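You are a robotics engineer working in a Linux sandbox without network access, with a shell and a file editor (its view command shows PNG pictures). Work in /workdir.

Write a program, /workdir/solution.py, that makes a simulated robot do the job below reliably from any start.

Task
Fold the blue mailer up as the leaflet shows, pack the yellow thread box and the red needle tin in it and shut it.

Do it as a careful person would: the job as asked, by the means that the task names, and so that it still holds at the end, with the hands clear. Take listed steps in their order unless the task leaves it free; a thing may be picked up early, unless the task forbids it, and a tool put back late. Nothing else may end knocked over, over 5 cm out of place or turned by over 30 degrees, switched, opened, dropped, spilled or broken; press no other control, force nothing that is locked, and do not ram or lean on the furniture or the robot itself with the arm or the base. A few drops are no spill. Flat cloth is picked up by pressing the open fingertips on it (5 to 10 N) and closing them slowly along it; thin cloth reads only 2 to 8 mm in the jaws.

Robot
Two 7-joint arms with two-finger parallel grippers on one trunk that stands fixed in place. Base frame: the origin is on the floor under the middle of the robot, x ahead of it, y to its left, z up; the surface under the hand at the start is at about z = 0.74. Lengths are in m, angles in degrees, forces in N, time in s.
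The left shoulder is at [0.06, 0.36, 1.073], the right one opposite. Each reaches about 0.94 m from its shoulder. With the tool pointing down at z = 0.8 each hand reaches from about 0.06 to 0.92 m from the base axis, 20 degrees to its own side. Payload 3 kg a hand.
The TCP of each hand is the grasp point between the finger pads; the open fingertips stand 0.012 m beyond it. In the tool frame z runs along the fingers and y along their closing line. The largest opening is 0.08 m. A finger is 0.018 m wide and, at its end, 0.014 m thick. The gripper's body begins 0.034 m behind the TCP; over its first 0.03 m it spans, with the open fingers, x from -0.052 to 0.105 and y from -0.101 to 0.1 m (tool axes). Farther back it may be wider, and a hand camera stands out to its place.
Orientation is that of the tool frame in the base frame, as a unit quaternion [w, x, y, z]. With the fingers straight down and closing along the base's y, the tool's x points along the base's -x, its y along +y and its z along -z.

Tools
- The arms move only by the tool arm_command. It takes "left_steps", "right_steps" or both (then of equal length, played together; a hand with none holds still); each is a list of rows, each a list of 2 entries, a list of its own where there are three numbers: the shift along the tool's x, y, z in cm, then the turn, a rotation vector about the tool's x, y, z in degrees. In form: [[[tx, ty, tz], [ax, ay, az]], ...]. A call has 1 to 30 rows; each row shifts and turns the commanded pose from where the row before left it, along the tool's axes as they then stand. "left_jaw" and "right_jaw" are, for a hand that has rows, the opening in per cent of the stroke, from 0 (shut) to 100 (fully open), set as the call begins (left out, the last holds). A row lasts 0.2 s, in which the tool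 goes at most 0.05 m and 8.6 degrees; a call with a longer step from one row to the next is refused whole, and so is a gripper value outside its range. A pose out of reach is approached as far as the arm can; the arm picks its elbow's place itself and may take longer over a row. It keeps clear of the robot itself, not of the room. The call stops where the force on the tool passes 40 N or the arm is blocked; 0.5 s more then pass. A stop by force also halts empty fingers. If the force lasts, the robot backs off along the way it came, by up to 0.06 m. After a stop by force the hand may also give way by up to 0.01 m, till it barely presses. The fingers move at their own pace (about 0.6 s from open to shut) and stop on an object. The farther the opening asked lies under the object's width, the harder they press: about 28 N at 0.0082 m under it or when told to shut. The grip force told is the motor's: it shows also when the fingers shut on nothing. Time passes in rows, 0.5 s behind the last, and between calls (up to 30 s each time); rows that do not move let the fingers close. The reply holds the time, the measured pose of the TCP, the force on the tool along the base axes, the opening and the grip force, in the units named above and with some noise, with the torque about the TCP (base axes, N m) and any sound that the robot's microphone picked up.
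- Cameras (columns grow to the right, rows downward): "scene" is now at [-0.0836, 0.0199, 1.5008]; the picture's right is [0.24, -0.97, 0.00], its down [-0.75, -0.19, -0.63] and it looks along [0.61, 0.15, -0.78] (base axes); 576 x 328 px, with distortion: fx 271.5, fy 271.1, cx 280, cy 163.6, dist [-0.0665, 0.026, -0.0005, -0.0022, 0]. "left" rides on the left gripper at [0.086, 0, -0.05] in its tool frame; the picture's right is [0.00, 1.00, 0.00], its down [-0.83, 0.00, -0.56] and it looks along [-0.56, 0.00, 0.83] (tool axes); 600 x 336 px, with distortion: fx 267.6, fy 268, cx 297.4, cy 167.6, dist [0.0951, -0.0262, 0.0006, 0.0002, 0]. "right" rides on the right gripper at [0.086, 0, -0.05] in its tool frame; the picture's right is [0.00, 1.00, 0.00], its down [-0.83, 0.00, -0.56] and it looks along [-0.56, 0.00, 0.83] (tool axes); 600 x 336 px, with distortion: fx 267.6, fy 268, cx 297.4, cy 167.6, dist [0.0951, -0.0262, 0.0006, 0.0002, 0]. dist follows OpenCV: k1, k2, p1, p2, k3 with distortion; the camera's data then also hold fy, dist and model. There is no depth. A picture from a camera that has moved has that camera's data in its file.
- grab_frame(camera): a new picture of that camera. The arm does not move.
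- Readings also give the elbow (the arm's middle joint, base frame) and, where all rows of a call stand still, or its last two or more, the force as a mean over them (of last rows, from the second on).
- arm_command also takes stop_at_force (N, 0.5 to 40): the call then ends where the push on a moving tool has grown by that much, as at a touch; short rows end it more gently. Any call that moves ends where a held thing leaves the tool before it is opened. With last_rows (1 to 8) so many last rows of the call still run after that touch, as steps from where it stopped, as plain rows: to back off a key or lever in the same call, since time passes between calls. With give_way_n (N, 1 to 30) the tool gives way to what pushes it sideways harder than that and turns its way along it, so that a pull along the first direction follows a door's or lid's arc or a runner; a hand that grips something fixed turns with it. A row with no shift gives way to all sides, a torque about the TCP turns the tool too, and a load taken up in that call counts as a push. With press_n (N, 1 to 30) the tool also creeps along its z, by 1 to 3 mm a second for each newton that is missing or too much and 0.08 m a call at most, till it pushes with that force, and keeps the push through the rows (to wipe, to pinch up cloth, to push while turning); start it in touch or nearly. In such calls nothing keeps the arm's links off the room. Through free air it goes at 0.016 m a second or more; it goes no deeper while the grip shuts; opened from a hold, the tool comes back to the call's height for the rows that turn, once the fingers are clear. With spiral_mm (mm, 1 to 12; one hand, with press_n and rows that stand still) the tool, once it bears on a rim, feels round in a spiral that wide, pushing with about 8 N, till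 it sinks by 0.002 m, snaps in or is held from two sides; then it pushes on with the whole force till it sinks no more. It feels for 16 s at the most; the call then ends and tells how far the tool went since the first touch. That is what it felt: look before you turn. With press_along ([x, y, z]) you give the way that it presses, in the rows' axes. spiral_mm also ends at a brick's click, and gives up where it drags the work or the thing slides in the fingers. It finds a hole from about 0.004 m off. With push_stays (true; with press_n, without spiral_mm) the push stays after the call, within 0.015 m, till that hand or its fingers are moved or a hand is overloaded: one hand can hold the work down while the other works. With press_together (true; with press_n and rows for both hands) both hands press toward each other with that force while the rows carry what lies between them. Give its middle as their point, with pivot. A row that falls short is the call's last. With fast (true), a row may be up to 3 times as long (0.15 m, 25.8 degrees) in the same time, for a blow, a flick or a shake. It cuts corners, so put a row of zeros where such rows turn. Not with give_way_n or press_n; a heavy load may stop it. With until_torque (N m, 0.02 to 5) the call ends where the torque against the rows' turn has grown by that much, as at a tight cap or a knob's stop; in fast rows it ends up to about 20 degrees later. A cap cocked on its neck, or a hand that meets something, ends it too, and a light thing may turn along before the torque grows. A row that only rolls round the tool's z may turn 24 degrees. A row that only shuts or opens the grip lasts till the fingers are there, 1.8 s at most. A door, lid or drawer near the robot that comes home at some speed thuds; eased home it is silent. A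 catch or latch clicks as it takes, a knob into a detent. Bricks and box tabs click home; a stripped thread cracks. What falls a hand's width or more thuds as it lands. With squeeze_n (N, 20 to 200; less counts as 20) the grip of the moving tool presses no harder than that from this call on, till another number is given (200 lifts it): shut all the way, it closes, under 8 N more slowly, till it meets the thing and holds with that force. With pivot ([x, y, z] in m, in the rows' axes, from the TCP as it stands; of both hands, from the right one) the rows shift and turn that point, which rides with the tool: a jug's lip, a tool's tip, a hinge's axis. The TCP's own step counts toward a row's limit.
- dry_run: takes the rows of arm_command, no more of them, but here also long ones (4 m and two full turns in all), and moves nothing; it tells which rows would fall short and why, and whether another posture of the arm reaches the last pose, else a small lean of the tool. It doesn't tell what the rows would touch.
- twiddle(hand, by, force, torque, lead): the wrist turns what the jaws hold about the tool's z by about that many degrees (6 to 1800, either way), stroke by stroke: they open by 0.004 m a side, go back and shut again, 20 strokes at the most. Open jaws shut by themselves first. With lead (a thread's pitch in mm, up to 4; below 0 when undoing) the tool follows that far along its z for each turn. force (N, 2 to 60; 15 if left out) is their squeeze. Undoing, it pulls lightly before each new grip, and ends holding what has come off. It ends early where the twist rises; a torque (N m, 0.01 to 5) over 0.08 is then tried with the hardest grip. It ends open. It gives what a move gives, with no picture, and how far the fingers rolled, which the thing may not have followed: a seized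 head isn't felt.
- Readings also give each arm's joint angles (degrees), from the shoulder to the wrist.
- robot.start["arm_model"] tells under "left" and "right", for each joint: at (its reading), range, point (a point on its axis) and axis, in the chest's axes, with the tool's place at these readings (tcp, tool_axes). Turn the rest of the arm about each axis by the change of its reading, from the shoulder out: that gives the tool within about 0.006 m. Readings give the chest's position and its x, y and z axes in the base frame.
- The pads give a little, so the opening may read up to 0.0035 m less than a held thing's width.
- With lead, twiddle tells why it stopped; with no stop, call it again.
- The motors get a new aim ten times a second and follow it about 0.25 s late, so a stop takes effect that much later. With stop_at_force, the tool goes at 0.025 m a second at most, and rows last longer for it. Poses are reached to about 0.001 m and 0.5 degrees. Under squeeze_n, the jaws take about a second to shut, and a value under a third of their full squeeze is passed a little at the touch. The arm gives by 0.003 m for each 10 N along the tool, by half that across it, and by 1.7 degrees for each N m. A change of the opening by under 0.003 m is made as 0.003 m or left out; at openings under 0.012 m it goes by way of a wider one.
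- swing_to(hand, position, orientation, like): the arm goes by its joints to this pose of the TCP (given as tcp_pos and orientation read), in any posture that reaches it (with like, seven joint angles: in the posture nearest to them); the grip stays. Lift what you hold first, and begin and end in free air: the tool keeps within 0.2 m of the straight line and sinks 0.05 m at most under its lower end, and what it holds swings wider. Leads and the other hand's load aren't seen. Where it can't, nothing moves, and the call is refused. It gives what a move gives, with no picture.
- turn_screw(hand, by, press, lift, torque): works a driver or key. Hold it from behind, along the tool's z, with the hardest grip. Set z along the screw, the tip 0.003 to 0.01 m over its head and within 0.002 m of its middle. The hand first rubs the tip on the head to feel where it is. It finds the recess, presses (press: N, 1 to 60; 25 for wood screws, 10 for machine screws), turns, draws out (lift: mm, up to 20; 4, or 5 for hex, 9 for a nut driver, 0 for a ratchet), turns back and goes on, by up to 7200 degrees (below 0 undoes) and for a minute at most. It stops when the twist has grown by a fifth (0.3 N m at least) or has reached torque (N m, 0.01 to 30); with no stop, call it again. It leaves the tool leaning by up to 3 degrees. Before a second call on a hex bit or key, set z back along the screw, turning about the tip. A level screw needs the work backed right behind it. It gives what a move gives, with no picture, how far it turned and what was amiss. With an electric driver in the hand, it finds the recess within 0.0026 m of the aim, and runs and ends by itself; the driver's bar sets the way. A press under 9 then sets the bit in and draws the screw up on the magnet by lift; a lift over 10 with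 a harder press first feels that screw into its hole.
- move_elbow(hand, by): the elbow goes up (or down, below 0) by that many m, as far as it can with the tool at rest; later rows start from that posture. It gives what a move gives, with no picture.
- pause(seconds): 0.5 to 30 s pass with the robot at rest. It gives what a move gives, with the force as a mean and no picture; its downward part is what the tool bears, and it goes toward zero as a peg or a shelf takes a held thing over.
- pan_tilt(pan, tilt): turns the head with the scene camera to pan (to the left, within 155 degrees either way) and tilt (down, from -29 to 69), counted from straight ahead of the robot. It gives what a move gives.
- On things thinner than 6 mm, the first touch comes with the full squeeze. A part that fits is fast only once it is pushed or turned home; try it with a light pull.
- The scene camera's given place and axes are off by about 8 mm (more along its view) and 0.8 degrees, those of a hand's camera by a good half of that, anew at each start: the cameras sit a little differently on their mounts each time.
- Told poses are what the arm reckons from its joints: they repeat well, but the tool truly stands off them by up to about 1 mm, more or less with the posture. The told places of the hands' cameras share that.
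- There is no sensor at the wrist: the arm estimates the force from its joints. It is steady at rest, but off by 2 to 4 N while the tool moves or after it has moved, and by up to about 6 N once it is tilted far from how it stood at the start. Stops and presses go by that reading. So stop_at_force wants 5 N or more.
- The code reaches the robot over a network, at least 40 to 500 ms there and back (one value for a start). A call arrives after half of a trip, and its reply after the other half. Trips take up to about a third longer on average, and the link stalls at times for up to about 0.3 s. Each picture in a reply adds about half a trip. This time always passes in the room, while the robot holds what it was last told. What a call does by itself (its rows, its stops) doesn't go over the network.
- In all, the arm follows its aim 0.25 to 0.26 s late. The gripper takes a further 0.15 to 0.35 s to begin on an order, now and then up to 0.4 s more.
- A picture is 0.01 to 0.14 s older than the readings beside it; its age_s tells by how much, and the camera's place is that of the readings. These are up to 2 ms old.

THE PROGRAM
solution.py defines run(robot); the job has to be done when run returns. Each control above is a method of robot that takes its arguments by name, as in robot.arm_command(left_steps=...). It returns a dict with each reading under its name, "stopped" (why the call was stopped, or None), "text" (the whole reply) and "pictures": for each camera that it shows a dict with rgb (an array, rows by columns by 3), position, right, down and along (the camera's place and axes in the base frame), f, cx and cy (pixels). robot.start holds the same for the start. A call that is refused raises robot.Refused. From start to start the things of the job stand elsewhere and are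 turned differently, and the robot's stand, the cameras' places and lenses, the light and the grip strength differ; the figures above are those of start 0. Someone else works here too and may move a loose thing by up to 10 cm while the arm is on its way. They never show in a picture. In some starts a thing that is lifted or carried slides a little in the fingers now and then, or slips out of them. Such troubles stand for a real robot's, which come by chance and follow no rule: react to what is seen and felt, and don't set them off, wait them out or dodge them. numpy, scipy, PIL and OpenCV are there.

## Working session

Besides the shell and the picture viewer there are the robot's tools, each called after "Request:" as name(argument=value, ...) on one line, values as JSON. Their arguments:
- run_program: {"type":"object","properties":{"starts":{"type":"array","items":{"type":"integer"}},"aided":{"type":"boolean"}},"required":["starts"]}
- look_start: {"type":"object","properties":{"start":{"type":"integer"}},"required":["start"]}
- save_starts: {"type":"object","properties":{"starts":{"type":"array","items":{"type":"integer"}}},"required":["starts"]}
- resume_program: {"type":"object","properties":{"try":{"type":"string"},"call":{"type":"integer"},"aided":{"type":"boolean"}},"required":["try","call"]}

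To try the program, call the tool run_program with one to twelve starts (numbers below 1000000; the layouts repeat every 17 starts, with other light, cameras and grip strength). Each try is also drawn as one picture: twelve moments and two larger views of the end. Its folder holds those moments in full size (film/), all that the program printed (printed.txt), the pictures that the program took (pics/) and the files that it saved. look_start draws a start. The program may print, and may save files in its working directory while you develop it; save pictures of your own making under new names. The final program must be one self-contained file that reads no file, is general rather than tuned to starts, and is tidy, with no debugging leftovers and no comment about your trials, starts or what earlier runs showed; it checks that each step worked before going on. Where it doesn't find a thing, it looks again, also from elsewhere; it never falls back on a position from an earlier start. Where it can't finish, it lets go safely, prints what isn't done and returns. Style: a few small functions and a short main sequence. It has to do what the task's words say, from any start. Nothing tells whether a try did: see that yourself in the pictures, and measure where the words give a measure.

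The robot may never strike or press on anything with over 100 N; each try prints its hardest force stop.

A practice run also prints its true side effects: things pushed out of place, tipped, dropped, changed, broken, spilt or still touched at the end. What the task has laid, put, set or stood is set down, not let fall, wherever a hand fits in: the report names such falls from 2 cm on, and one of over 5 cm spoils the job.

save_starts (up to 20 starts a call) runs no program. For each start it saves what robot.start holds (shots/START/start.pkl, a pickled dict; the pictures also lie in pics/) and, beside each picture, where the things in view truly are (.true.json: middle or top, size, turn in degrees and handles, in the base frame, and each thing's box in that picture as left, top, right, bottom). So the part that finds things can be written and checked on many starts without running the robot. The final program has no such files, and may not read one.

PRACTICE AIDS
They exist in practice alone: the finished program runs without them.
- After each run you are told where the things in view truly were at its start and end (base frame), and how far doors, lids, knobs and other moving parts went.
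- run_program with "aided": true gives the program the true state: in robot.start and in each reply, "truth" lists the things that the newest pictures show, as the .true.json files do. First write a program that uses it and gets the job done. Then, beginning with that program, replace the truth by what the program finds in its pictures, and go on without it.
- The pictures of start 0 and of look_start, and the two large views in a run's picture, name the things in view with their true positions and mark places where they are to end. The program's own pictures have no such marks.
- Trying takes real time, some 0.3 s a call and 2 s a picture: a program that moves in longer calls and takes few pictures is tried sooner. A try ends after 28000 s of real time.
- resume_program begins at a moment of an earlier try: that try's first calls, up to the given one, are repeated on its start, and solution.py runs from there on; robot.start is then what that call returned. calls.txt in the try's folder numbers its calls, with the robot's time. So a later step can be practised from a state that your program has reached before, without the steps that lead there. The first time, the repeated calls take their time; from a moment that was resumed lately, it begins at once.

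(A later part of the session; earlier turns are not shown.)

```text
truly, at the end (base frame, m): blue mailer right wall top middle [0.74, -0.111, 0.805], turned to 89.0 degrees (shut 90.0, open 0.0); blue mailer right lid wing middle [0.732, -0.111, 0.779], turned to 90.6 degrees (shut 90.0, open 0.0); blue mailer right outer wall middle [0.743, -0.111, 0.773], turned to 89.6 degrees (shut 90.0, open 0.0); blue mailer right inner wall middle [0.736, -0.111, 0.774], turned to 90.3 degrees (shut 90.0, open 0.0); blue mailer lid middle [0.645, -0.108, 0.802], turned to 91.2 degrees (shut 90.0, open 0.0); blue mailer front wall middle [0.643, -0.171, 0.773], turned to 89.4 degrees (shut 90.0, open 0.0); blue mailer tuck flap middle [0.643, -0.168, 0.772], turned to 88.4 degrees (shut 90.0, open 0.0); blue mailer back wall middle [0.647, -0.048, 0.773], turned to 91.0 degrees (shut 90.0, open 0.0); blue mailer left wall top middle [0.55, -0.106, 0.805], turned to 88.3 degrees (shut 90.0, open 0.0); blue mailer left lid wing middle [0.559, -0.106, 0.779], turned to 91.8 degrees (shut 90.0, open 0.0); blue mailer left inner wall middle [0.554, -0.106, 0.774], turned to 91.0 degrees (shut 90.0, open 0.0); blue mailer left outer wall middle [0.546, -0.106, 0.773], turned to 89.6 degrees (shut 90.0, open 0.0); mailer leaflet middle [0.367, 0.279, 0.873], turned 90.0 degrees; posting tray middle [0.631, 0.367, 0.746], turned -174.0 degrees
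truly, parts that move: blue mailer back wall turns from 90 (shut) to 0 (open) degrees: -0 at the start, -0 to 137.5 on the way, 91 at the end; blue mailer front wall turns from 90 (shut) to 0 (open) degrees: 0 at the start, -18.1 to 145 on the way, 89.4 at the end; blue mailer left outer wall turns from 90 (shut) to 0 (open) degrees: 0 at the start, -2.4 to 90.4 on the way, 89.6 at the end; blue mailer left back ear turns from 90 (shut) to 0 (open) degrees: 0 at the start, -0.3 to 151.7 on the way, 89.6 at the end; blue mailer right outer wall turns from 90 (shut) to 0 (open) degrees: 0 at the start, -1.7 to 90.4 on the way, 89.6 at the end; blue mailer right back ear turns from 90 (shut) to 0 (open) degrees: 0 at the start, 0 to 145.8 on the way, 89.6 at the end; blue mailer lid turns from 90 (shut) to 0 (open) degrees: -0 at the start, -3.7 to 91.2 on the way, 91.2 at the end; blue mailer left wall top turns from 90 (shut) to 0 (open) degrees: 0 at the start, 0 to 95 on the way, 88.3 at the end
The mailer is folded, packed and shut.

start 253: the program ran to its end; ended at 669 s after 322 calls; force stops 0; side effects: none; picture: runs/092_start253/film.png
truly, at the start (base frame, m): blue mailer middle [0.602, -0.197, 0.741], turned 99.0 degrees; yellow thread box middle [0.534, 0.206, 0.754], turned 72.0 degrees; blue mailer inside top [0.598, -0.198, 0.743], turned 99.0 degrees; red needle tin middle [0.62, 0.182, 0.753], turned 79.0 degrees; posting tray middle [0.577, 0.194, 0.746], turned 75.0 degrees; blue mailer back wall middle [0.51, -0.212, 0.741], turned to -0.0 degrees (shut 90.0, open 0.0); blue mailer left back ear middle [0.531, -0.333, 0.741], turned to 0.0 degrees (shut 90.0, open 0.0); blue mailer left lid wing middle [0.437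, -0.336, 0.741], turned to 0.0 degrees (shut 90.0, open 0.0); blue mailer lid middle [0.42, -0.227, 0.741], turned to -0.0 degrees (shut 90.0, open 0.0); mailer leaflet middle [0.341, 0.179, 0.873], turned 90.0 degrees; blue mailer left outer wall middle [0.623, -0.325, 0.741], turned to 0.0 degrees (shut 90.0, open 0.0); blue mailer left wall top middle [0.629, -0.36, 0.741], turned to 0.0 degrees (shut 90.0, open 0.0); blue mailer tuck flap middle [0.333, -0.241, 0.741], turned to -0.0 degrees (shut 90.0, open 0.0); blue mailer right back ear middle [0.491, -0.091, 0.741], turned to 0.0 degrees (shut 90.0, open 0.0); blue mailer left inner wall middle [0.634, -0.393, 0.741], turned to 0.0 degrees (shut 90.0, open 0.0); blue mailer right lid wing middle [0.401, -0.118, 0.741], turned to 0.0 degrees (shut 90.0, open 0.0)
truly, at the end (base frame, m): blue mailer right wall top middle [0.712, -0.114, 0.805], turned to 88.1 degrees (shut 90.0, open 0.0); blue mailer right lid wing middle [0.704, -0.113, 0.779], turned to 89.1 degrees (shut 90.0, open 0.0); blue mailer right inner wall middle [0.708, -0.113, 0.774], turned to 91.2 degrees (shut 90.0, open 0.0); blue mailer right outer wall middle [0.715, -0.114, 0.773], turned to 89.6 degrees (shut 90.0, open 0.0); blue mailer lid middle [0.616, -0.11, 0.802], turned to 91.2 degrees (shut 90.0, open 0.0); blue mailer front wall middle [0.615, -0.173, 0.773], turned to 89.4 degrees (shut 90.0, open 0.0); blue mailer tuck flap middle [0.615, -0.169, 0.772], turned to 88.4 degrees (shut 90.0, open 0.0); blue mailer back wall middle [0.618, -0.05, 0.773], turned to 91.0 degrees (shut 90.0, open 0.0); blue mailer left wall top middle [0.521, -0.108, 0.805], turned to 88.2 degrees (shut 90.0, open 0.0); blue mailer left lid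 wing middle [0.53, -0.108, 0.779], turned to 90.7 degrees (shut 90.0, open 0.0); blue mailer left inner wall middle [0.525, -0.108, 0.774], turned to 91.2 degrees (shut 90.0, open 0.0); blue mailer left outer wall middle [0.518, -0.108, 0.773], turned to 89.6 degrees (shut 90.0, open 0.0); posting tray middle [0.577, 0.194, 0.746], turned 75.0 degrees; mailer leaflet middle [0.341, 0.179, 0.873], turned 90.0 degrees
truly, parts that move: blue mailer back wall turns from 90 (shut) to 0 (open) degrees: -0 at the start, -0 to 137.8 on the way, 91 at the end; blue mailer left back ear turns from 90 (shut) to 0 (open) degrees: 0 at the start, -0.3 to 154.8 on the way, 89.5 at the end; blue mailer left lid wing turns from 90 (shut) to 0 (open) degrees: 0 at the start, -0.1 to 159.5 on the way, 90.7 at the end; blue mailer lid turns from 90 (shut) to 0 (open) degrees: -0 at the start, -3.5 to 91.2 on the way, 91.2 at the end; blue mailer left outer wall turns from 90 (shut) to 0 (open) degrees: 0 at the start, -2.6 to 90.4 on the way, 89.6 at the end; blue mailer left wall top turns from 90 (shut) to 0 (open) degrees: 0 at the start, 0 to 97.8 on the way, 88.2 at the end; blue mailer tuck flap turns from 90 (shut) to 0 (open) degrees: -0 at the start, -0 to 123.9 on the way, 88.4 at the end; blue mailer right back ear turns from 90 (shut) to 0 (open) degrees: 0 at the start, -1.2 to 144.8 on the way, 89.6 at the end
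The mailer is folded, packed and shut.

start 254: the program ran to its end; ended at 774 s after 323 calls; force stops 0; side effects: none; picture: runs/092_start254/film.png
truly, at the start (base frame, m): blue mailer middle [0.606, -0.151, 0.741], turned 73.0 degrees; yellow thread box middle [0.571, 0.314, 0.754], turned -7.0 degrees; blue mailer inside top [0.602, -0.15, 0.743], turned 73.0 degrees; red needle tin middle [0.565, 0.225, 0.753], turned 0.0 degrees; blue mailer left outer wall middle [0.569, -0.276, 0.741], turned to 0.0 degrees (shut 90.0, open 0.0); blue mailer left back ear middle [0.483, -0.242, 0.741], turned to 0.0 degrees (shut 90.0, open 0.0); blue mailer left wall top middle [0.559, -0.309, 0.741], turned to 0.0 degrees (shut 90.0, open 0.0); mailer leaflet middle [0.321, 0.228, 0.873], turned 91.0 degrees; blue mailer left inner wall middle [0.549, -0.342, 0.741], turned to 0.0 degrees (shut 90.0, open 0.0); blue mailer back wall middle [0.517, -0.125, 0.741], turned to 0.0 degrees (shut 90.0, open 0.0); blue mailer left front ear middle [0.659, -0.295, 0.741], turned to -0.0 degrees (shut 90.0, open 0.0); blue mailer front wall middle [0.695, -0.178, 0.741], turned to 0.0 degrees (shut 90.0, open 0.0); blue mailer left lid wing middle [0.397, -0.204, 0.741], turned to 0.0 degrees (shut 90.0, open 0.0); blue mailer lid middle [0.429, -0.098, 0.741], turned to 0.0 degrees (shut 90.0, open 0.0); posting tray middle [0.568, 0.27, 0.746], turned -4.0 degrees; blue mailer right outer wall middle [0.643, -0.027, 0.741], turned to 0.0 degrees (shut 90.0, open 0.0)
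truly, at the end (base frame, m): blue mailer right wall top middle [0.697, -0.113, 0.805], turned to 88.5 degrees (shut 90.0, open 0.0); blue mailer right lid wing middle [0.688, -0.112, 0.779], turned to 91.8 degrees (shut 90.0, open 0.0); blue mailer right outer wall middle [0.7, -0.113, 0.773], turned to 89.6 degrees (shut 90.0, open 0.0); blue mailer right inner wall middle [0.693, -0.113, 0.774], turned to 90.8 degrees (shut 90.0, open 0.0); blue mailer lid middle [0.602, -0.109, 0.802], turned to 91.1 degrees (shut 90.0, open 0.0); blue mailer front wall middle [0.6, -0.172, 0.773], turned to 89.3 degrees (shut 90.0, open 0.0); blue mailer tuck flap middle [0.6, -0.169, 0.772], turned to 88.5 degrees (shut 90.0, open 0.0); blue mailer back wall middle [0.604, -0.049, 0.773], turned to 91.1 degrees (shut 90.0, open 0.0); blue mailer left wall top middle [0.507, -0.107, 0.805], turned to 88.6 degrees (shut 90.0, open 0.0); blue mailer left lid wing middle [0.515, -0.107, 0.779], turned to 90.3 degrees (shut 90.0, open 0.0); blue mailer left inner wall middle [0.51, -0.107, 0.774], turned to 90.8 degrees (shut 90.0, open 0.0); blue mailer left outer wall middle [0.503, -0.107, 0.773], turned to 89.6 degrees (shut 90.0, open 0.0); posting tray middle [0.568, 0.27, 0.746], turned -4.0 degrees; mailer leaflet middle [0.32, 0.229, 0.873], turned 91.0 degrees
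truly, parts that move: blue mailer left outer wall turns from 90 (shut) to 0 (open) degrees: 0 at the start, -2.6 to 90.4 on the way, 89.6 at the end; blue mailer left back ear turns from 90 (shut) to 0 (open) degrees: 0 at the start, -0.4 to 147.5 on the way, 89.6 at the end; blue mailer left wall top turns from 90 (shut) to 0 (open) degrees: 0 at the start, 0 to 97.9 on the way, 88.6 at the end; blue mailer left inner wall turns from 90 (shut) to 0 (open) degrees: 0 at the start, 0 to 111.7 on the way, 90.8 at the end; blue mailer back wall turns from 90 (shut) to 0 (open) degrees: 0 at the start, 0 to 137.8 on the way, 91.1 at the end; blue mailer left front ear turns from 90 (shut) to 0 (open) degrees: -0 at the start, -18.1 to 148.3 on the way, 89.5 at the end; blue mailer front wall turns from 90 (shut) to 0 (open) degrees: 0 at the start, -18.9 to 144.3 on the way, 89.3 at the end; blue mailer left lid wing turns from 90 (shut) to 0 (open) degrees: 0 at the start, 0 to 158.1 on the way, 90.3 at the end
The mailer is folded, packed and shut.

start 255: the program ran to its end; ended at 726 s after 323 calls; force stops 0; side effects: none; picture: runs/092_start255/film.png
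truly, at the start (base frame, m): blue mailer middle [0.584, -0.115, 0.741], turned 123.0 degrees; yellow thread box middle [0.546, 0.38, 0.754], turned 68.0 degrees; blue mailer inside top [0.581, -0.117, 0.743], turned 123.0 degrees; red needle tin middle [0.631, 0.351, 0.753], turned 75.0 degrees; blue mailer back wall middle [0.506, -0.167, 0.741], turned to -0.0 degrees (shut 90.0, open 0.0); blue mailer right back ear middle [0.44, -0.064, 0.741], turned to 0.0 degrees (shut 90.0, open 0.0); blue mailer right outer wall middle [0.512, -0.007, 0.741], turned to 0.0 degrees (shut 90.0, open 0.0); blue mailer right wall top middle [0.493, 0.022, 0.741], turned to 0.0 degrees (shut 90.0, open 0.0); blue mailer front wall middle [0.661, -0.064, 0.741], turned to 0.0 degrees (shut 90.0, open 0.0); mailer leaflet middle [0.344, 0.28, 0.873], turned 90.0 degrees; blue mailer lid middle [0.43, -0.217, 0.741], turned to -0.0 degrees (shut 90.0, open 0.0); blue mailer right front ear middle [0.593, 0.038, 0.741], turned to -0.0 degrees (shut 90.0, open 0.0); blue mailer right lid wing middle [0.369, -0.125, 0.741], turned to 0.0 degrees (shut 90.0, open 0.0); blue mailer right inner wall middle [0.474, 0.051, 0.741], turned to 0.0 degrees (shut 90.0, open 0.0); blue mailer left back ear middle [0.575, -0.268, 0.741], turned to 0.0 degrees (shut 90.0, open 0.0); blue mailer left outer wall middle [0.656, -0.224, 0.741], turned to 0.0 degrees (shut 90.0, open 0.0)
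truly, at the end (base frame, m): blue mailer right wall top middle [0.711, -0.113, 0.805], turned to 89.8 degrees (shut 90.0, open 0.0); blue mailer right lid wing middle [0.703, -0.112, 0.779], turned to 89.7 degrees (shut 90.0, open 0.0); blue mailer right outer wall middle [0.715, -0.113, 0.773], turned to 89.6 degrees (shut 90.0, open 0.0); blue mailer right inner wall middle [0.708, -0.113, 0.774], turned to 89.5 degrees (shut 90.0, open 0.0); blue mailer lid middle [0.616, -0.11, 0.802], turned to 91.5 degrees (shut 90.0, open 0.0); blue mailer front wall middle [0.615, -0.173, 0.773], turned to 89.4 degrees (shut 90.0, open 0.0); blue mailer tuck flap middle [0.615, -0.17, 0.772], turned to 88.1 degrees (shut 90.0, open 0.0); blue mailer back wall middle [0.617, -0.05, 0.773], turned to 90.7 degrees (shut 90.0, open 0.0); blue mailer left wall top middle [0.521, -0.109, 0.805], turned to 88.7 degrees (shut 90.0, open 0.0); blue mailer left lid wing middle [0.529, -0.109, 0.779], turned to 89.1 degrees (shut 90.0, open 0.0); blue mailer left inner wall middle [0.525, -0.109, 0.774], turned to 90.7 degrees (shut 90.0, open 0.0); blue mailer left outer wall middle [0.518, -0.109, 0.773], turned to 89.6 degrees (shut 90.0, open 0.0); mailer leaflet middle [0.344, 0.28, 0.873], turned 90.0 degrees; posting tray middle [0.588, 0.365, 0.746], turned 71.0 degrees
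truly, parts that move: blue mailer back wall turns from 90 (shut) to 0 (open) degrees: -0 at the start, -0 to 137.9 on the way, 90.7 at the end; blue mailer right back ear turns from 90 (shut) to 0 (open) degrees: 0 at the start, -1 to 147.8 on the way, 89.6 at the end; blue mailer right outer wall turns from 90 (shut) to 0 (open) degrees: 0 at the start, 0 to 90.4 on the way, 89.6 at the end; blue mailer right wall top turns from 90 (shut) to 0 (open) degrees: 0 at the start, -0.1 to 99.7 on the way, 89.8 at the end; blue mailer front wall turns from 90 (shut) to 0 (open) degrees: 0 at the start, -18.5 to 144.3 on the way, 89.4 at the end; blue mailer lid turns from 90 (shut) to 0 (open) degrees: -0 at the start, -3.1 to 91.5 on the way, 91.5 at the end; blue mailer right front ear turns from 90 (shut) to 0 (open) degrees: -0 at the start, -18 to 150 on the way, 89.5 at the end; blue mailer right lid wing turns from 90 (shut) to 0 (open) degrees: 0 at the start, 0 to 157.8 on the way, 89.7 at the end
The mailer is folded, packed and shut.

start 256: the program ran to its end; ended at 810 s after 336 calls; force stops 0; side effects: none; picture: runs/092_start256/film.png
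truly, at the start (base frame, m): blue mailer middle [0.684, -0.203, 0.741], turned 72.0 degrees; yellow thread box middle [0.634, 0.242, 0.754], turned -104.0 degrees; blue mailer inside top [0.68, -0.202, 0.743], turned 72.0 degrees; red needle tin middle [0.546, 0.259, 0.753], turned -97.0 degrees; blue mailer left outer wall middle [0.644, -0.326, 0.741], turned to 0.0 degrees (shut 90.0, open 0.0); blue mailer back wall middle [0.595, -0.174, 0.741], turned to -0.0 degrees (shut 90.0, open 0.0); blue mailer left back ear middle [0.559, -0.291, 0.741], turned to 0.0 degrees (shut 90.0, open 0.0); blue mailer left wall top middle [0.633, -0.36, 0.741], turned to 0.0 degrees (shut 90.0, open 0.0); mailer leaflet middle [0.33, 0.18, 0.873], turned 91.0 degrees; blue mailer left front ear middle [0.734, -0.347, 0.741], turned to -0.0 degrees (shut 90.0, open 0.0); blue mailer front wall middle [0.772, -0.231, 0.741], turned to 0.0 degrees (shut 90.0, open 0.0); blue mailer left inner wall middle [0.623, -0.392, 0.741], turned to 0.0 degrees (shut 90.0, open 0.0); blue mailer left lid wing middle [0.474, -0.251, 0.741], turned to 0.0 degrees (shut 90.0, open 0.0); blue mailer lid middle [0.508, -0.146, 0.741], turned to -0.0 degrees (shut 90.0, open 0.0); blue mailer right outer wall middle [0.724, -0.079, 0.741], turned to 0.0 degrees (shut 90.0, open 0.0); blue mailer right back ear middle [0.634, -0.058, 0.741], turned to 0.0 degrees (shut 90.0, open 0.0)
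truly, at the end (base frame, m): blue mailer right wall top middle [0.705, -0.109, 0.805], turned to 86.8 degrees (shut 90.0, open 0.0); blue mailer right lid wing middle [0.697, -0.108, 0.779], turned to 89.6 degrees (shut 90.0, open 0.0); blue mailer right inner wall middle [0.701, -0.109, 0.774], turned to 92.6 degrees (shut 90.0, open 0.0); blue mailer right outer wall middle [0.709, -0.109, 0.773], turned to 89.6 degrees (shut 90.0, open 0.0); blue mailer lid middle [0.61, -0.105, 0.802], turned to 91.5 degrees (shut 90.0, open 0.0); blue mailer front wall middle [0.608, -0.167, 0.773], turned to 89.4 degrees (shut 90.0, open 0.0); blue mailer tuck flap middle [0.608, -0.164, 0.772], turned to 88.1 degrees (shut 90.0, open 0.0); blue mailer back wall middle [0.612, -0.044, 0.773], turned to 90.7 degrees (shut 90.0, open 0.0); blue mailer left wall top middle [0.515, -0.102, 0.805], turned to 87.4 degrees (shut 90.0, open 0.0); blue mailer left lid wing middle [0.523, -0.101, 0.779], turned to 90.1 degrees (shut 90.0, open 0.0); blue mailer left inner wall middle [0.519, -0.102, 0.774], turned to 91.9 degrees (shut 90.0, open 0.0); blue mailer left outer wall middle [0.512, -0.102, 0.773], turned to 89.6 degrees (shut 90.0, open 0.0); posting tray middle [0.59, 0.25, 0.746], turned -101.0 degrees; mailer leaflet middle [0.33, 0.18, 0.873], turned 91.0 degrees
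truly, parts that move: blue mailer left outer wall turns from 90 (shut) to 0 (open) degrees: 0 at the start, -2.4 to 90.4 on the way, 89.6 at the end; blue mailer back wall turns from 90 (shut) to 0 (open) degrees: -0 at the start, -0 to 137.5 on the way, 90.7 at the end; blue mailer left back ear turns from 90 (shut) to 0 (open) degrees: 0 at the start, -0.2 to 153.5 on the way, 89.5 at the end; blue mailer left wall top turns from 90 (shut) to 0 (open) degrees: 0 at the start, 0 to 95.1 on the way, 87.4 at the end; blue mailer left front ear turns from 90 (shut) to 0 (open) degrees: -0 at the start, -19.3 to 148.2 on the way, 89.5 at the end; blue mailer front wall turns from 90 (shut) to 0 (open) degrees: 0 at the start, -17.4 to 144.8 on the way, 89.4 at the end; blue mailer left inner wall turns from 90 (shut) to 0 (open) degrees: 0 at the start, 0 to 109.2 on the way, 91.9 at the end; blue mailer left lid wing turns from 90 (shut) to 0 (open) degrees: 0 at the start, -0.2 to 158.9 on the way, 90.1 at the end
The mailer is folded, packed and shut.

start 257: the program ran to its end; ended at 666 s after 339 calls; force stops 0; side effects: none; picture: runs/092_start257/film.png
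truly, at the start (base frame, m): blue mailer middle [0.65, -0.157, 0.741], turned 117.0 degrees; yellow thread box middle [0.63, 0.291, 0.754], turned -67.0 degrees; blue mailer inside top [0.646, -0.159, 0.743], turned 117.0 degrees; red needle tin middle [0.548, 0.252, 0.753], turned -60.0 degrees; mailer leaflet middle [0.339, 0.238, 0.873], turned 92.0 degrees; posting tray middle [0.589, 0.271, 0.746], turned -64.0 degrees; blue mailer right inner wall middle [0.558, 0.02, 0.741], turned to 0.0 degrees (shut 90.0, open 0.0); blue mailer right wall top middle [0.574, -0.011, 0.741], turned to 0.0 degrees (shut 90.0, open 0.0); blue mailer right outer wall middle [0.59, -0.042, 0.741], turned to 0.0 degrees (shut 90.0, open 0.0); blue mailer right front ear middle [0.675, -0.006, 0.741], turned to -0.0 degrees (shut 90.0, open 0.0); blue mailer back wall middle [0.567, -0.2, 0.741], turned to -0.0 degrees (shut 90.0, open 0.0); blue mailer right back ear middle [0.512, -0.091, 0.741], turned to 0.0 degrees (shut 90.0, open 0.0); blue mailer lid middle [0.486, -0.242, 0.741], turned to -0.0 degrees (shut 90.0, open 0.0); blue mailer right lid wing middle [0.434, -0.144, 0.741], turned to 0.0 degrees (shut 90.0, open 0.0); blue mailer left back ear middle [0.625, -0.308, 0.741], turned to 0.0 degrees (shut 90.0, open 0.0); blue mailer front wall middle [0.732, -0.115, 0.741], turned to 0.0 degrees (shut 90.0, open 0.0)
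truly, at the end (base frame, m): blue mailer right wall top middle [0.709, -0.107, 0.805], turned to 89.1 degrees (shut 90.0, open 0.0); blue mailer right front ear middle [0.709, -0.142, 0.772], turned to 89.5 degrees (shut 90.0, open 0.0); blue mailer right lid wing middle [0.701, -0.106, 0.779], turned to 90.4 degrees (shut 90.0, open 0.0); blue mailer right outer wall middle [0.713, -0.107, 0.773], turned to 89.6 degrees (shut 90.0, open 0.0); blue mailer right inner wall middle [0.706, -0.107, 0.774], turned to 90.2 degrees (shut 90.0, open 0.0); blue mailer lid middle [0.614, -0.105, 0.802], turned to 91.5 degrees (shut 90.0, open 0.0); blue mailer front wall middle [0.613, -0.168, 0.773], turned to 89.4 degrees (shut 90.0, open 0.0); blue mailer tuck flap middle [0.613, -0.165, 0.772], turned to 88.1 degrees (shut 90.0, open 0.0); blue mailer back wall middle [0.615, -0.045, 0.773], turned to 90.7 degrees (shut 90.0, open 0.0); blue mailer left wall top middle [0.519, -0.105, 0.805], turned to 88.1 degrees (shut 90.0, open 0.0); blue mailer left lid wing middle [0.527, -0.104, 0.779], turned to 89.1 degrees (shut 90.0, open 0.0); blue mailer left inner wall middle [0.523, -0.105, 0.774], turned to 91.3 degrees (shut 90.0, open 0.0); blue mailer left outer wall middle [0.516, -0.105, 0.773], turned to 89.6 degrees (shut 90.0, open 0.0); posting tray middle [0.589, 0.271, 0.746], turned -64.0 degrees; mailer leaflet middle [0.339, 0.238, 0.873], turned 92.0 degrees
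truly, parts that move: blue mailer right inner wall turns from 90 (shut) to 0 (open) degrees: 0 at the start, 0 to 105.7 on the way, 90.2 at the end; blue mailer right wall top turns from 90 (shut) to 0 (open) degrees: 0 at the start, -0.1 to 99.6 on the way, 89.1 at the end; blue mailer right outer wall turns from 90 (shut) to 0 (open) degrees: 0 at the start, 0 to 90.4 on the way, 89.6 at the end; blue mailer right front ear turns from 90 (shut) to 0 (open) degrees: -0 at the start, -19 to 145.6 on the way, 89.5 at the end; blue mailer back wall turns from 90 (shut) to 0 (open) degrees: -0 at the start, -0 to 137.9 on the way, 90.7 at the end; blue mailer right back ear turns from 90 (shut) to 0 (open) degrees: 0 at the start, -1.4 to 151.3 on the way, 89.6 at the end; blue mailer lid turns from 90 (shut) to 0 (open) degrees: -0 at the start, -3.4 to 91.5 on the way, 91.5 at the end; blue mailer right lid wing turns from 90 (shut) to 0 (open) degrees: 0 at the start, 0 to 159.2 on the way, 90.4 at the end
The mailer is folded, packed and shut.

start 258: the program ran to its end; ended at 710 s after 323 calls; force stops 0; side effects: none; picture: runs/092_start258/film.png
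truly, at the start (base frame, m): blue mailer middle [0.666, -0.219, 0.741], turned 86.0 degrees; yellow thread box middle [0.617, 0.304, 0.754], turned 0.0 degrees; blue mailer inside top [0.662, -0.219, 0.743], turned 86.0 degrees; red needle tin middle [0.621, 0.214, 0.753], turned 7.0 degrees; mailer leaflet middle [0.383, 0.193, 0.873], turned 90.0 degrees; posting tray middle [0.619, 0.259, 0.746], turned 3.0 degrees; blue mailer back wall middle [0.573, -0.212, 0.741], turned to -0.0 degrees (shut 90.0, open 0.0); blue mailer left back ear middle [0.566, -0.335, 0.741], turned to 0.0 degrees (shut 90.0, open 0.0); blue mailer lid middle [0.482, -0.206, 0.741], turned to -0.0 degrees (shut 90.0, open 0.0); blue mailer left lid wing middle [0.473, -0.316, 0.741], turned to 0.0 degrees (shut 90.0, open 0.0); blue mailer left outer wall middle [0.657, -0.349, 0.741], turned to 0.0 degrees (shut 90.0, open 0.0); blue mailer right inner wall middle [0.68, -0.02, 0.741], turned to 0.0 degrees (shut 90.0, open 0.0); blue mailer tuck flap middle [0.394, -0.2, 0.741], turned to -0.0 degrees (shut 90.0, open 0.0); blue mailer left wall top middle [0.655, -0.383, 0.741], turned to 0.0 degrees (shut 90.0, open 0.0); blue mailer right back ear middle [0.583, -0.09, 0.741], turned to 0.0 degrees (shut 90.0, open 0.0); blue mailer right lid wing middle [0.489, -0.096, 0.741], turned to 0.0 degrees (shut 90.0, open 0.0)
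truly, at the end (base frame, m): blue mailer right wall top middle [0.755, -0.119, 0.805], turned to 88.2 degrees (shut 90.0, open 0.0); blue mailer right front ear middle [0.755, -0.153, 0.772], turned to 89.5 degrees (shut 90.0, open 0.0); blue mailer right lid wing middle [0.746, -0.118, 0.779], turned to 91.6 degrees (shut 90.0, open 0.0); blue mailer right inner wall middle [0.751, -0.119, 0.774], turned to 91.1 degrees (shut 90.0, open 0.0); blue mailer right outer wall middle [0.759, -0.119, 0.773], turned to 89.6 degrees (shut 90.0, open 0.0); blue mailer lid middle [0.66, -0.116, 0.802], turned to 91.4 degrees (shut 90.0, open 0.0); blue mailer front wall middle [0.659, -0.179, 0.773], turned to 89.4 degrees (shut 90.0, open 0.0); blue mailer tuck flap middle [0.659, -0.176, 0.772], turned to 88.2 degrees (shut 90.0, open 0.0); blue mailer back wall middle [0.661, -0.056, 0.773], turned to 90.8 degrees (shut 90.0, open 0.0); blue mailer left wall top middle [0.565, -0.116, 0.805], turned to 87.4 degrees (shut 90.0, open 0.0); blue mailer left lid wing middle [0.573, -0.115, 0.779], turned to 90.5 degrees (shut 90.0, open 0.0); blue mailer left inner wall middle [0.569, -0.116, 0.774], turned to 92.0 degrees (shut 90.0, open 0.0); blue mailer left outer wall middle [0.562, -0.115, 0.773], turned to 89.6 degrees (shut 90.0, open 0.0); posting tray middle [0.619, 0.259, 0.746], turned 3.0 degrees; mailer leaflet middle [0.383, 0.193, 0.873], turned 90.0 degrees
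truly, parts that move: blue mailer back wall turns from 90 (shut) to 0 (open) degrees: -0 at the start, -0 to 137.7 on the way, 90.8 at the end; blue mailer left back ear turns from 90 (shut) to 0 (open) degrees: 0 at the start, -0.2 to 153.7 on the way, 89.5 at the end; blue mailer lid turns from 90 (shut) to 0 (open) degrees: -0 at the start, -3.5 to 91.4 on the way, 91.4 at the end; blue mailer left lid wing turns from 90 (shut) to 0 (open) degrees: 0 at the start, 0 to 159.5 on the way, 90.5 at the end; blue mailer left outer wall turns from 90 (shut) to 0 (open) degrees: 0 at the start, -2.7 to 90.4 on the way, 89.6 at the end; blue mailer right inner wall turns from 90 (shut) to 0 (open) degrees: 0 at the start, 0 to 107 on the way, 91.1 at the end; blue mailer tuck flap turns from 90 (shut) to 0 (open) degrees: -0 at the start, -0.8 to 126.4 on the way, 88.2 at the end; blue mailer left wall top turns from 90 (shut) to 0 (open) degrees: 0 at the start, 0 to 97.4 on the way, 87.4 at the end
The mailer is folded, packed and shut.
```

```bash
cd /workdir && cmp solution.py old/solution_092.py && cmp solution.py runs/092_start258/solution.py && echo same
grep -n -i -E "open\(|pickle|truth|devlog|start [0-9]|run [0-9]|TODO|debug" solution.py; cat runs/092_*/printed.txt | sort | uniq -c
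python - <<'E'
import glob,json
from PIL import Image, ImageDraw
ds=sorted(glob.glob('runs/092_start*'))
A=Image.new('RGB',(1600,3*300)); B=Image.new('RGB',(1600,3*260))
for i,d in enumerate(ds):
    R=sorted(glob.glob(d+'/pics/*_right.png'))
    im=Image.open(R[-5]).convert('RGB').crop((130,40,470,295)).resize((400,300)); ImageDraw.Draw(im).text((4,4),d[-3:]+' '+R[-5][-13:-4],fill='red'); A.paste(im,(400*(i%4),300*(i//4)))
    f=sorted(glob.glob(d+'/film/*.png'))[-1]; im=Image.open(f).convert('RGB'); w,h=im.size
    im=im.crop((int(w*.15),0,int(w*.85),int(h*.8))).resize((400,260)); ImageDraw.Draw(im).text((4,4),d[-3:],fill='red'); B.paste(im,(400*(i%4),260*(i//4)))
A.save('a.png'); B.save('tmp.png')
E
```

```text
same
     12 The mailer is folded, packed and shut.
```

View /workdir/a.png

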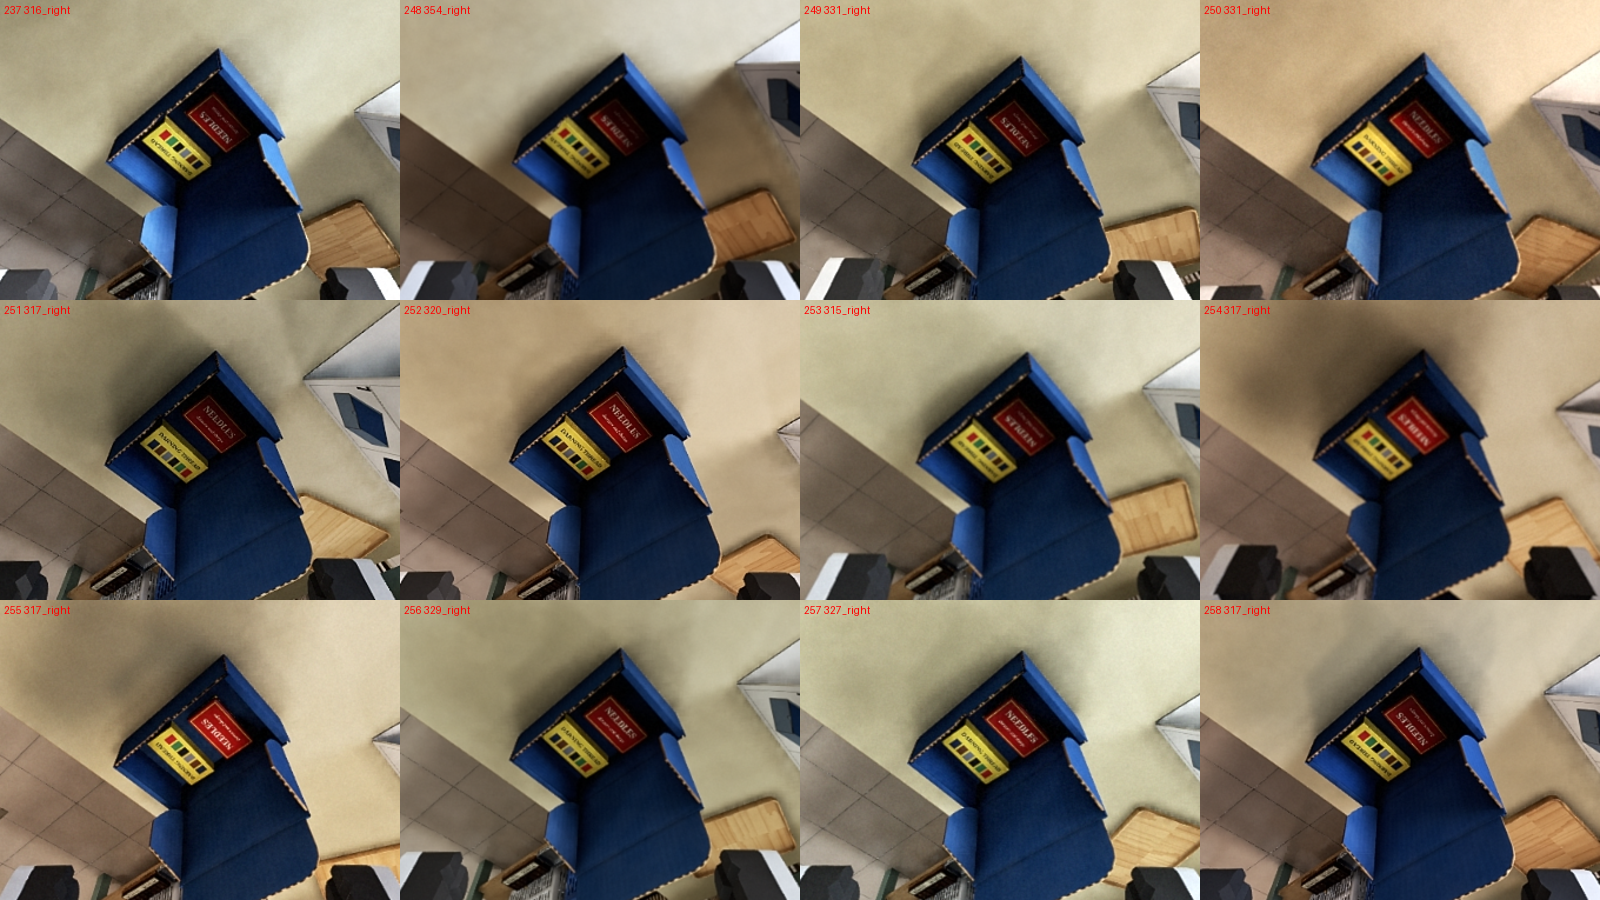

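View /workdir/tmp.png

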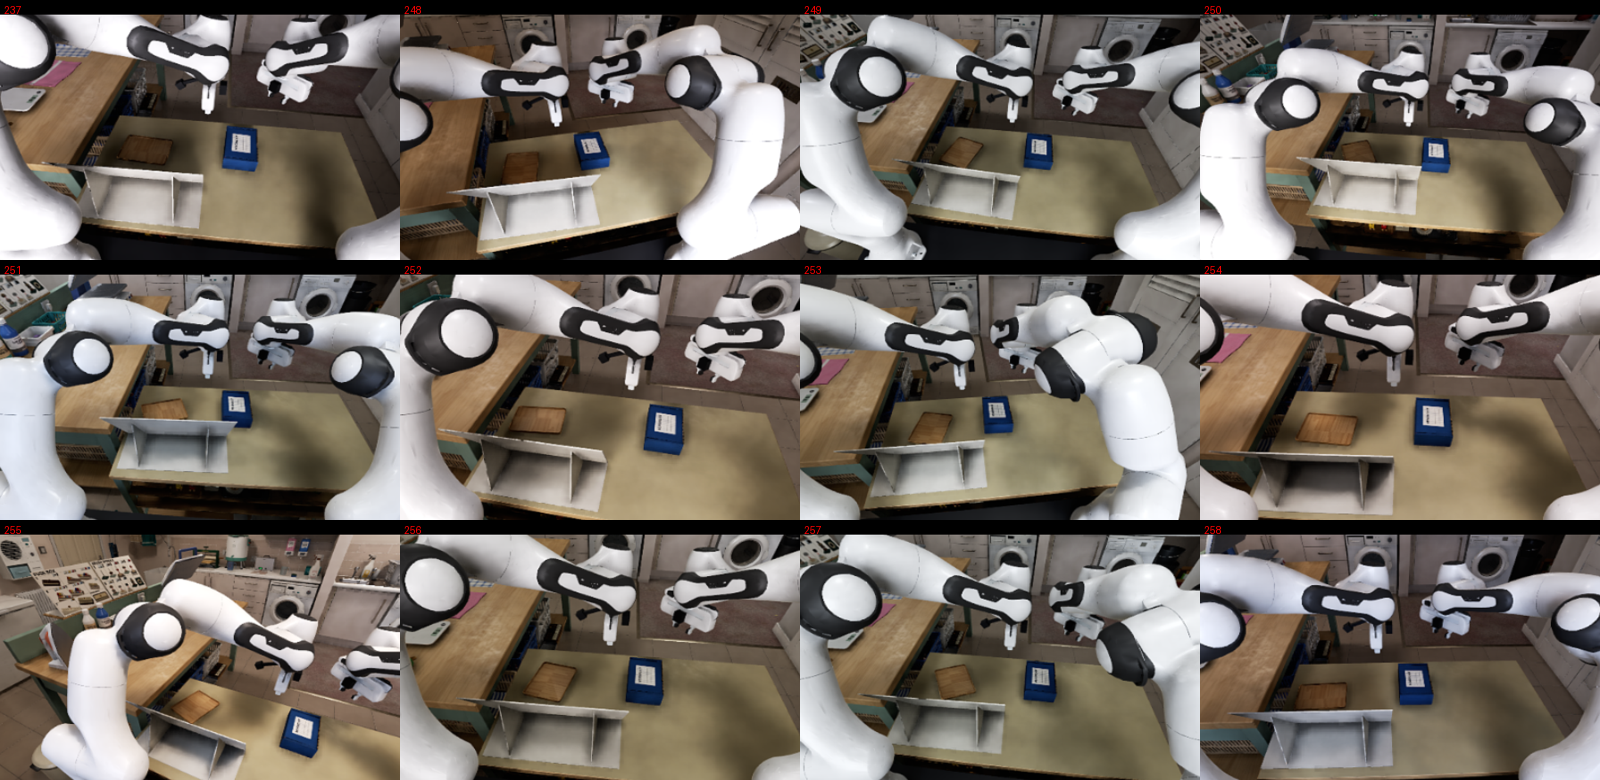

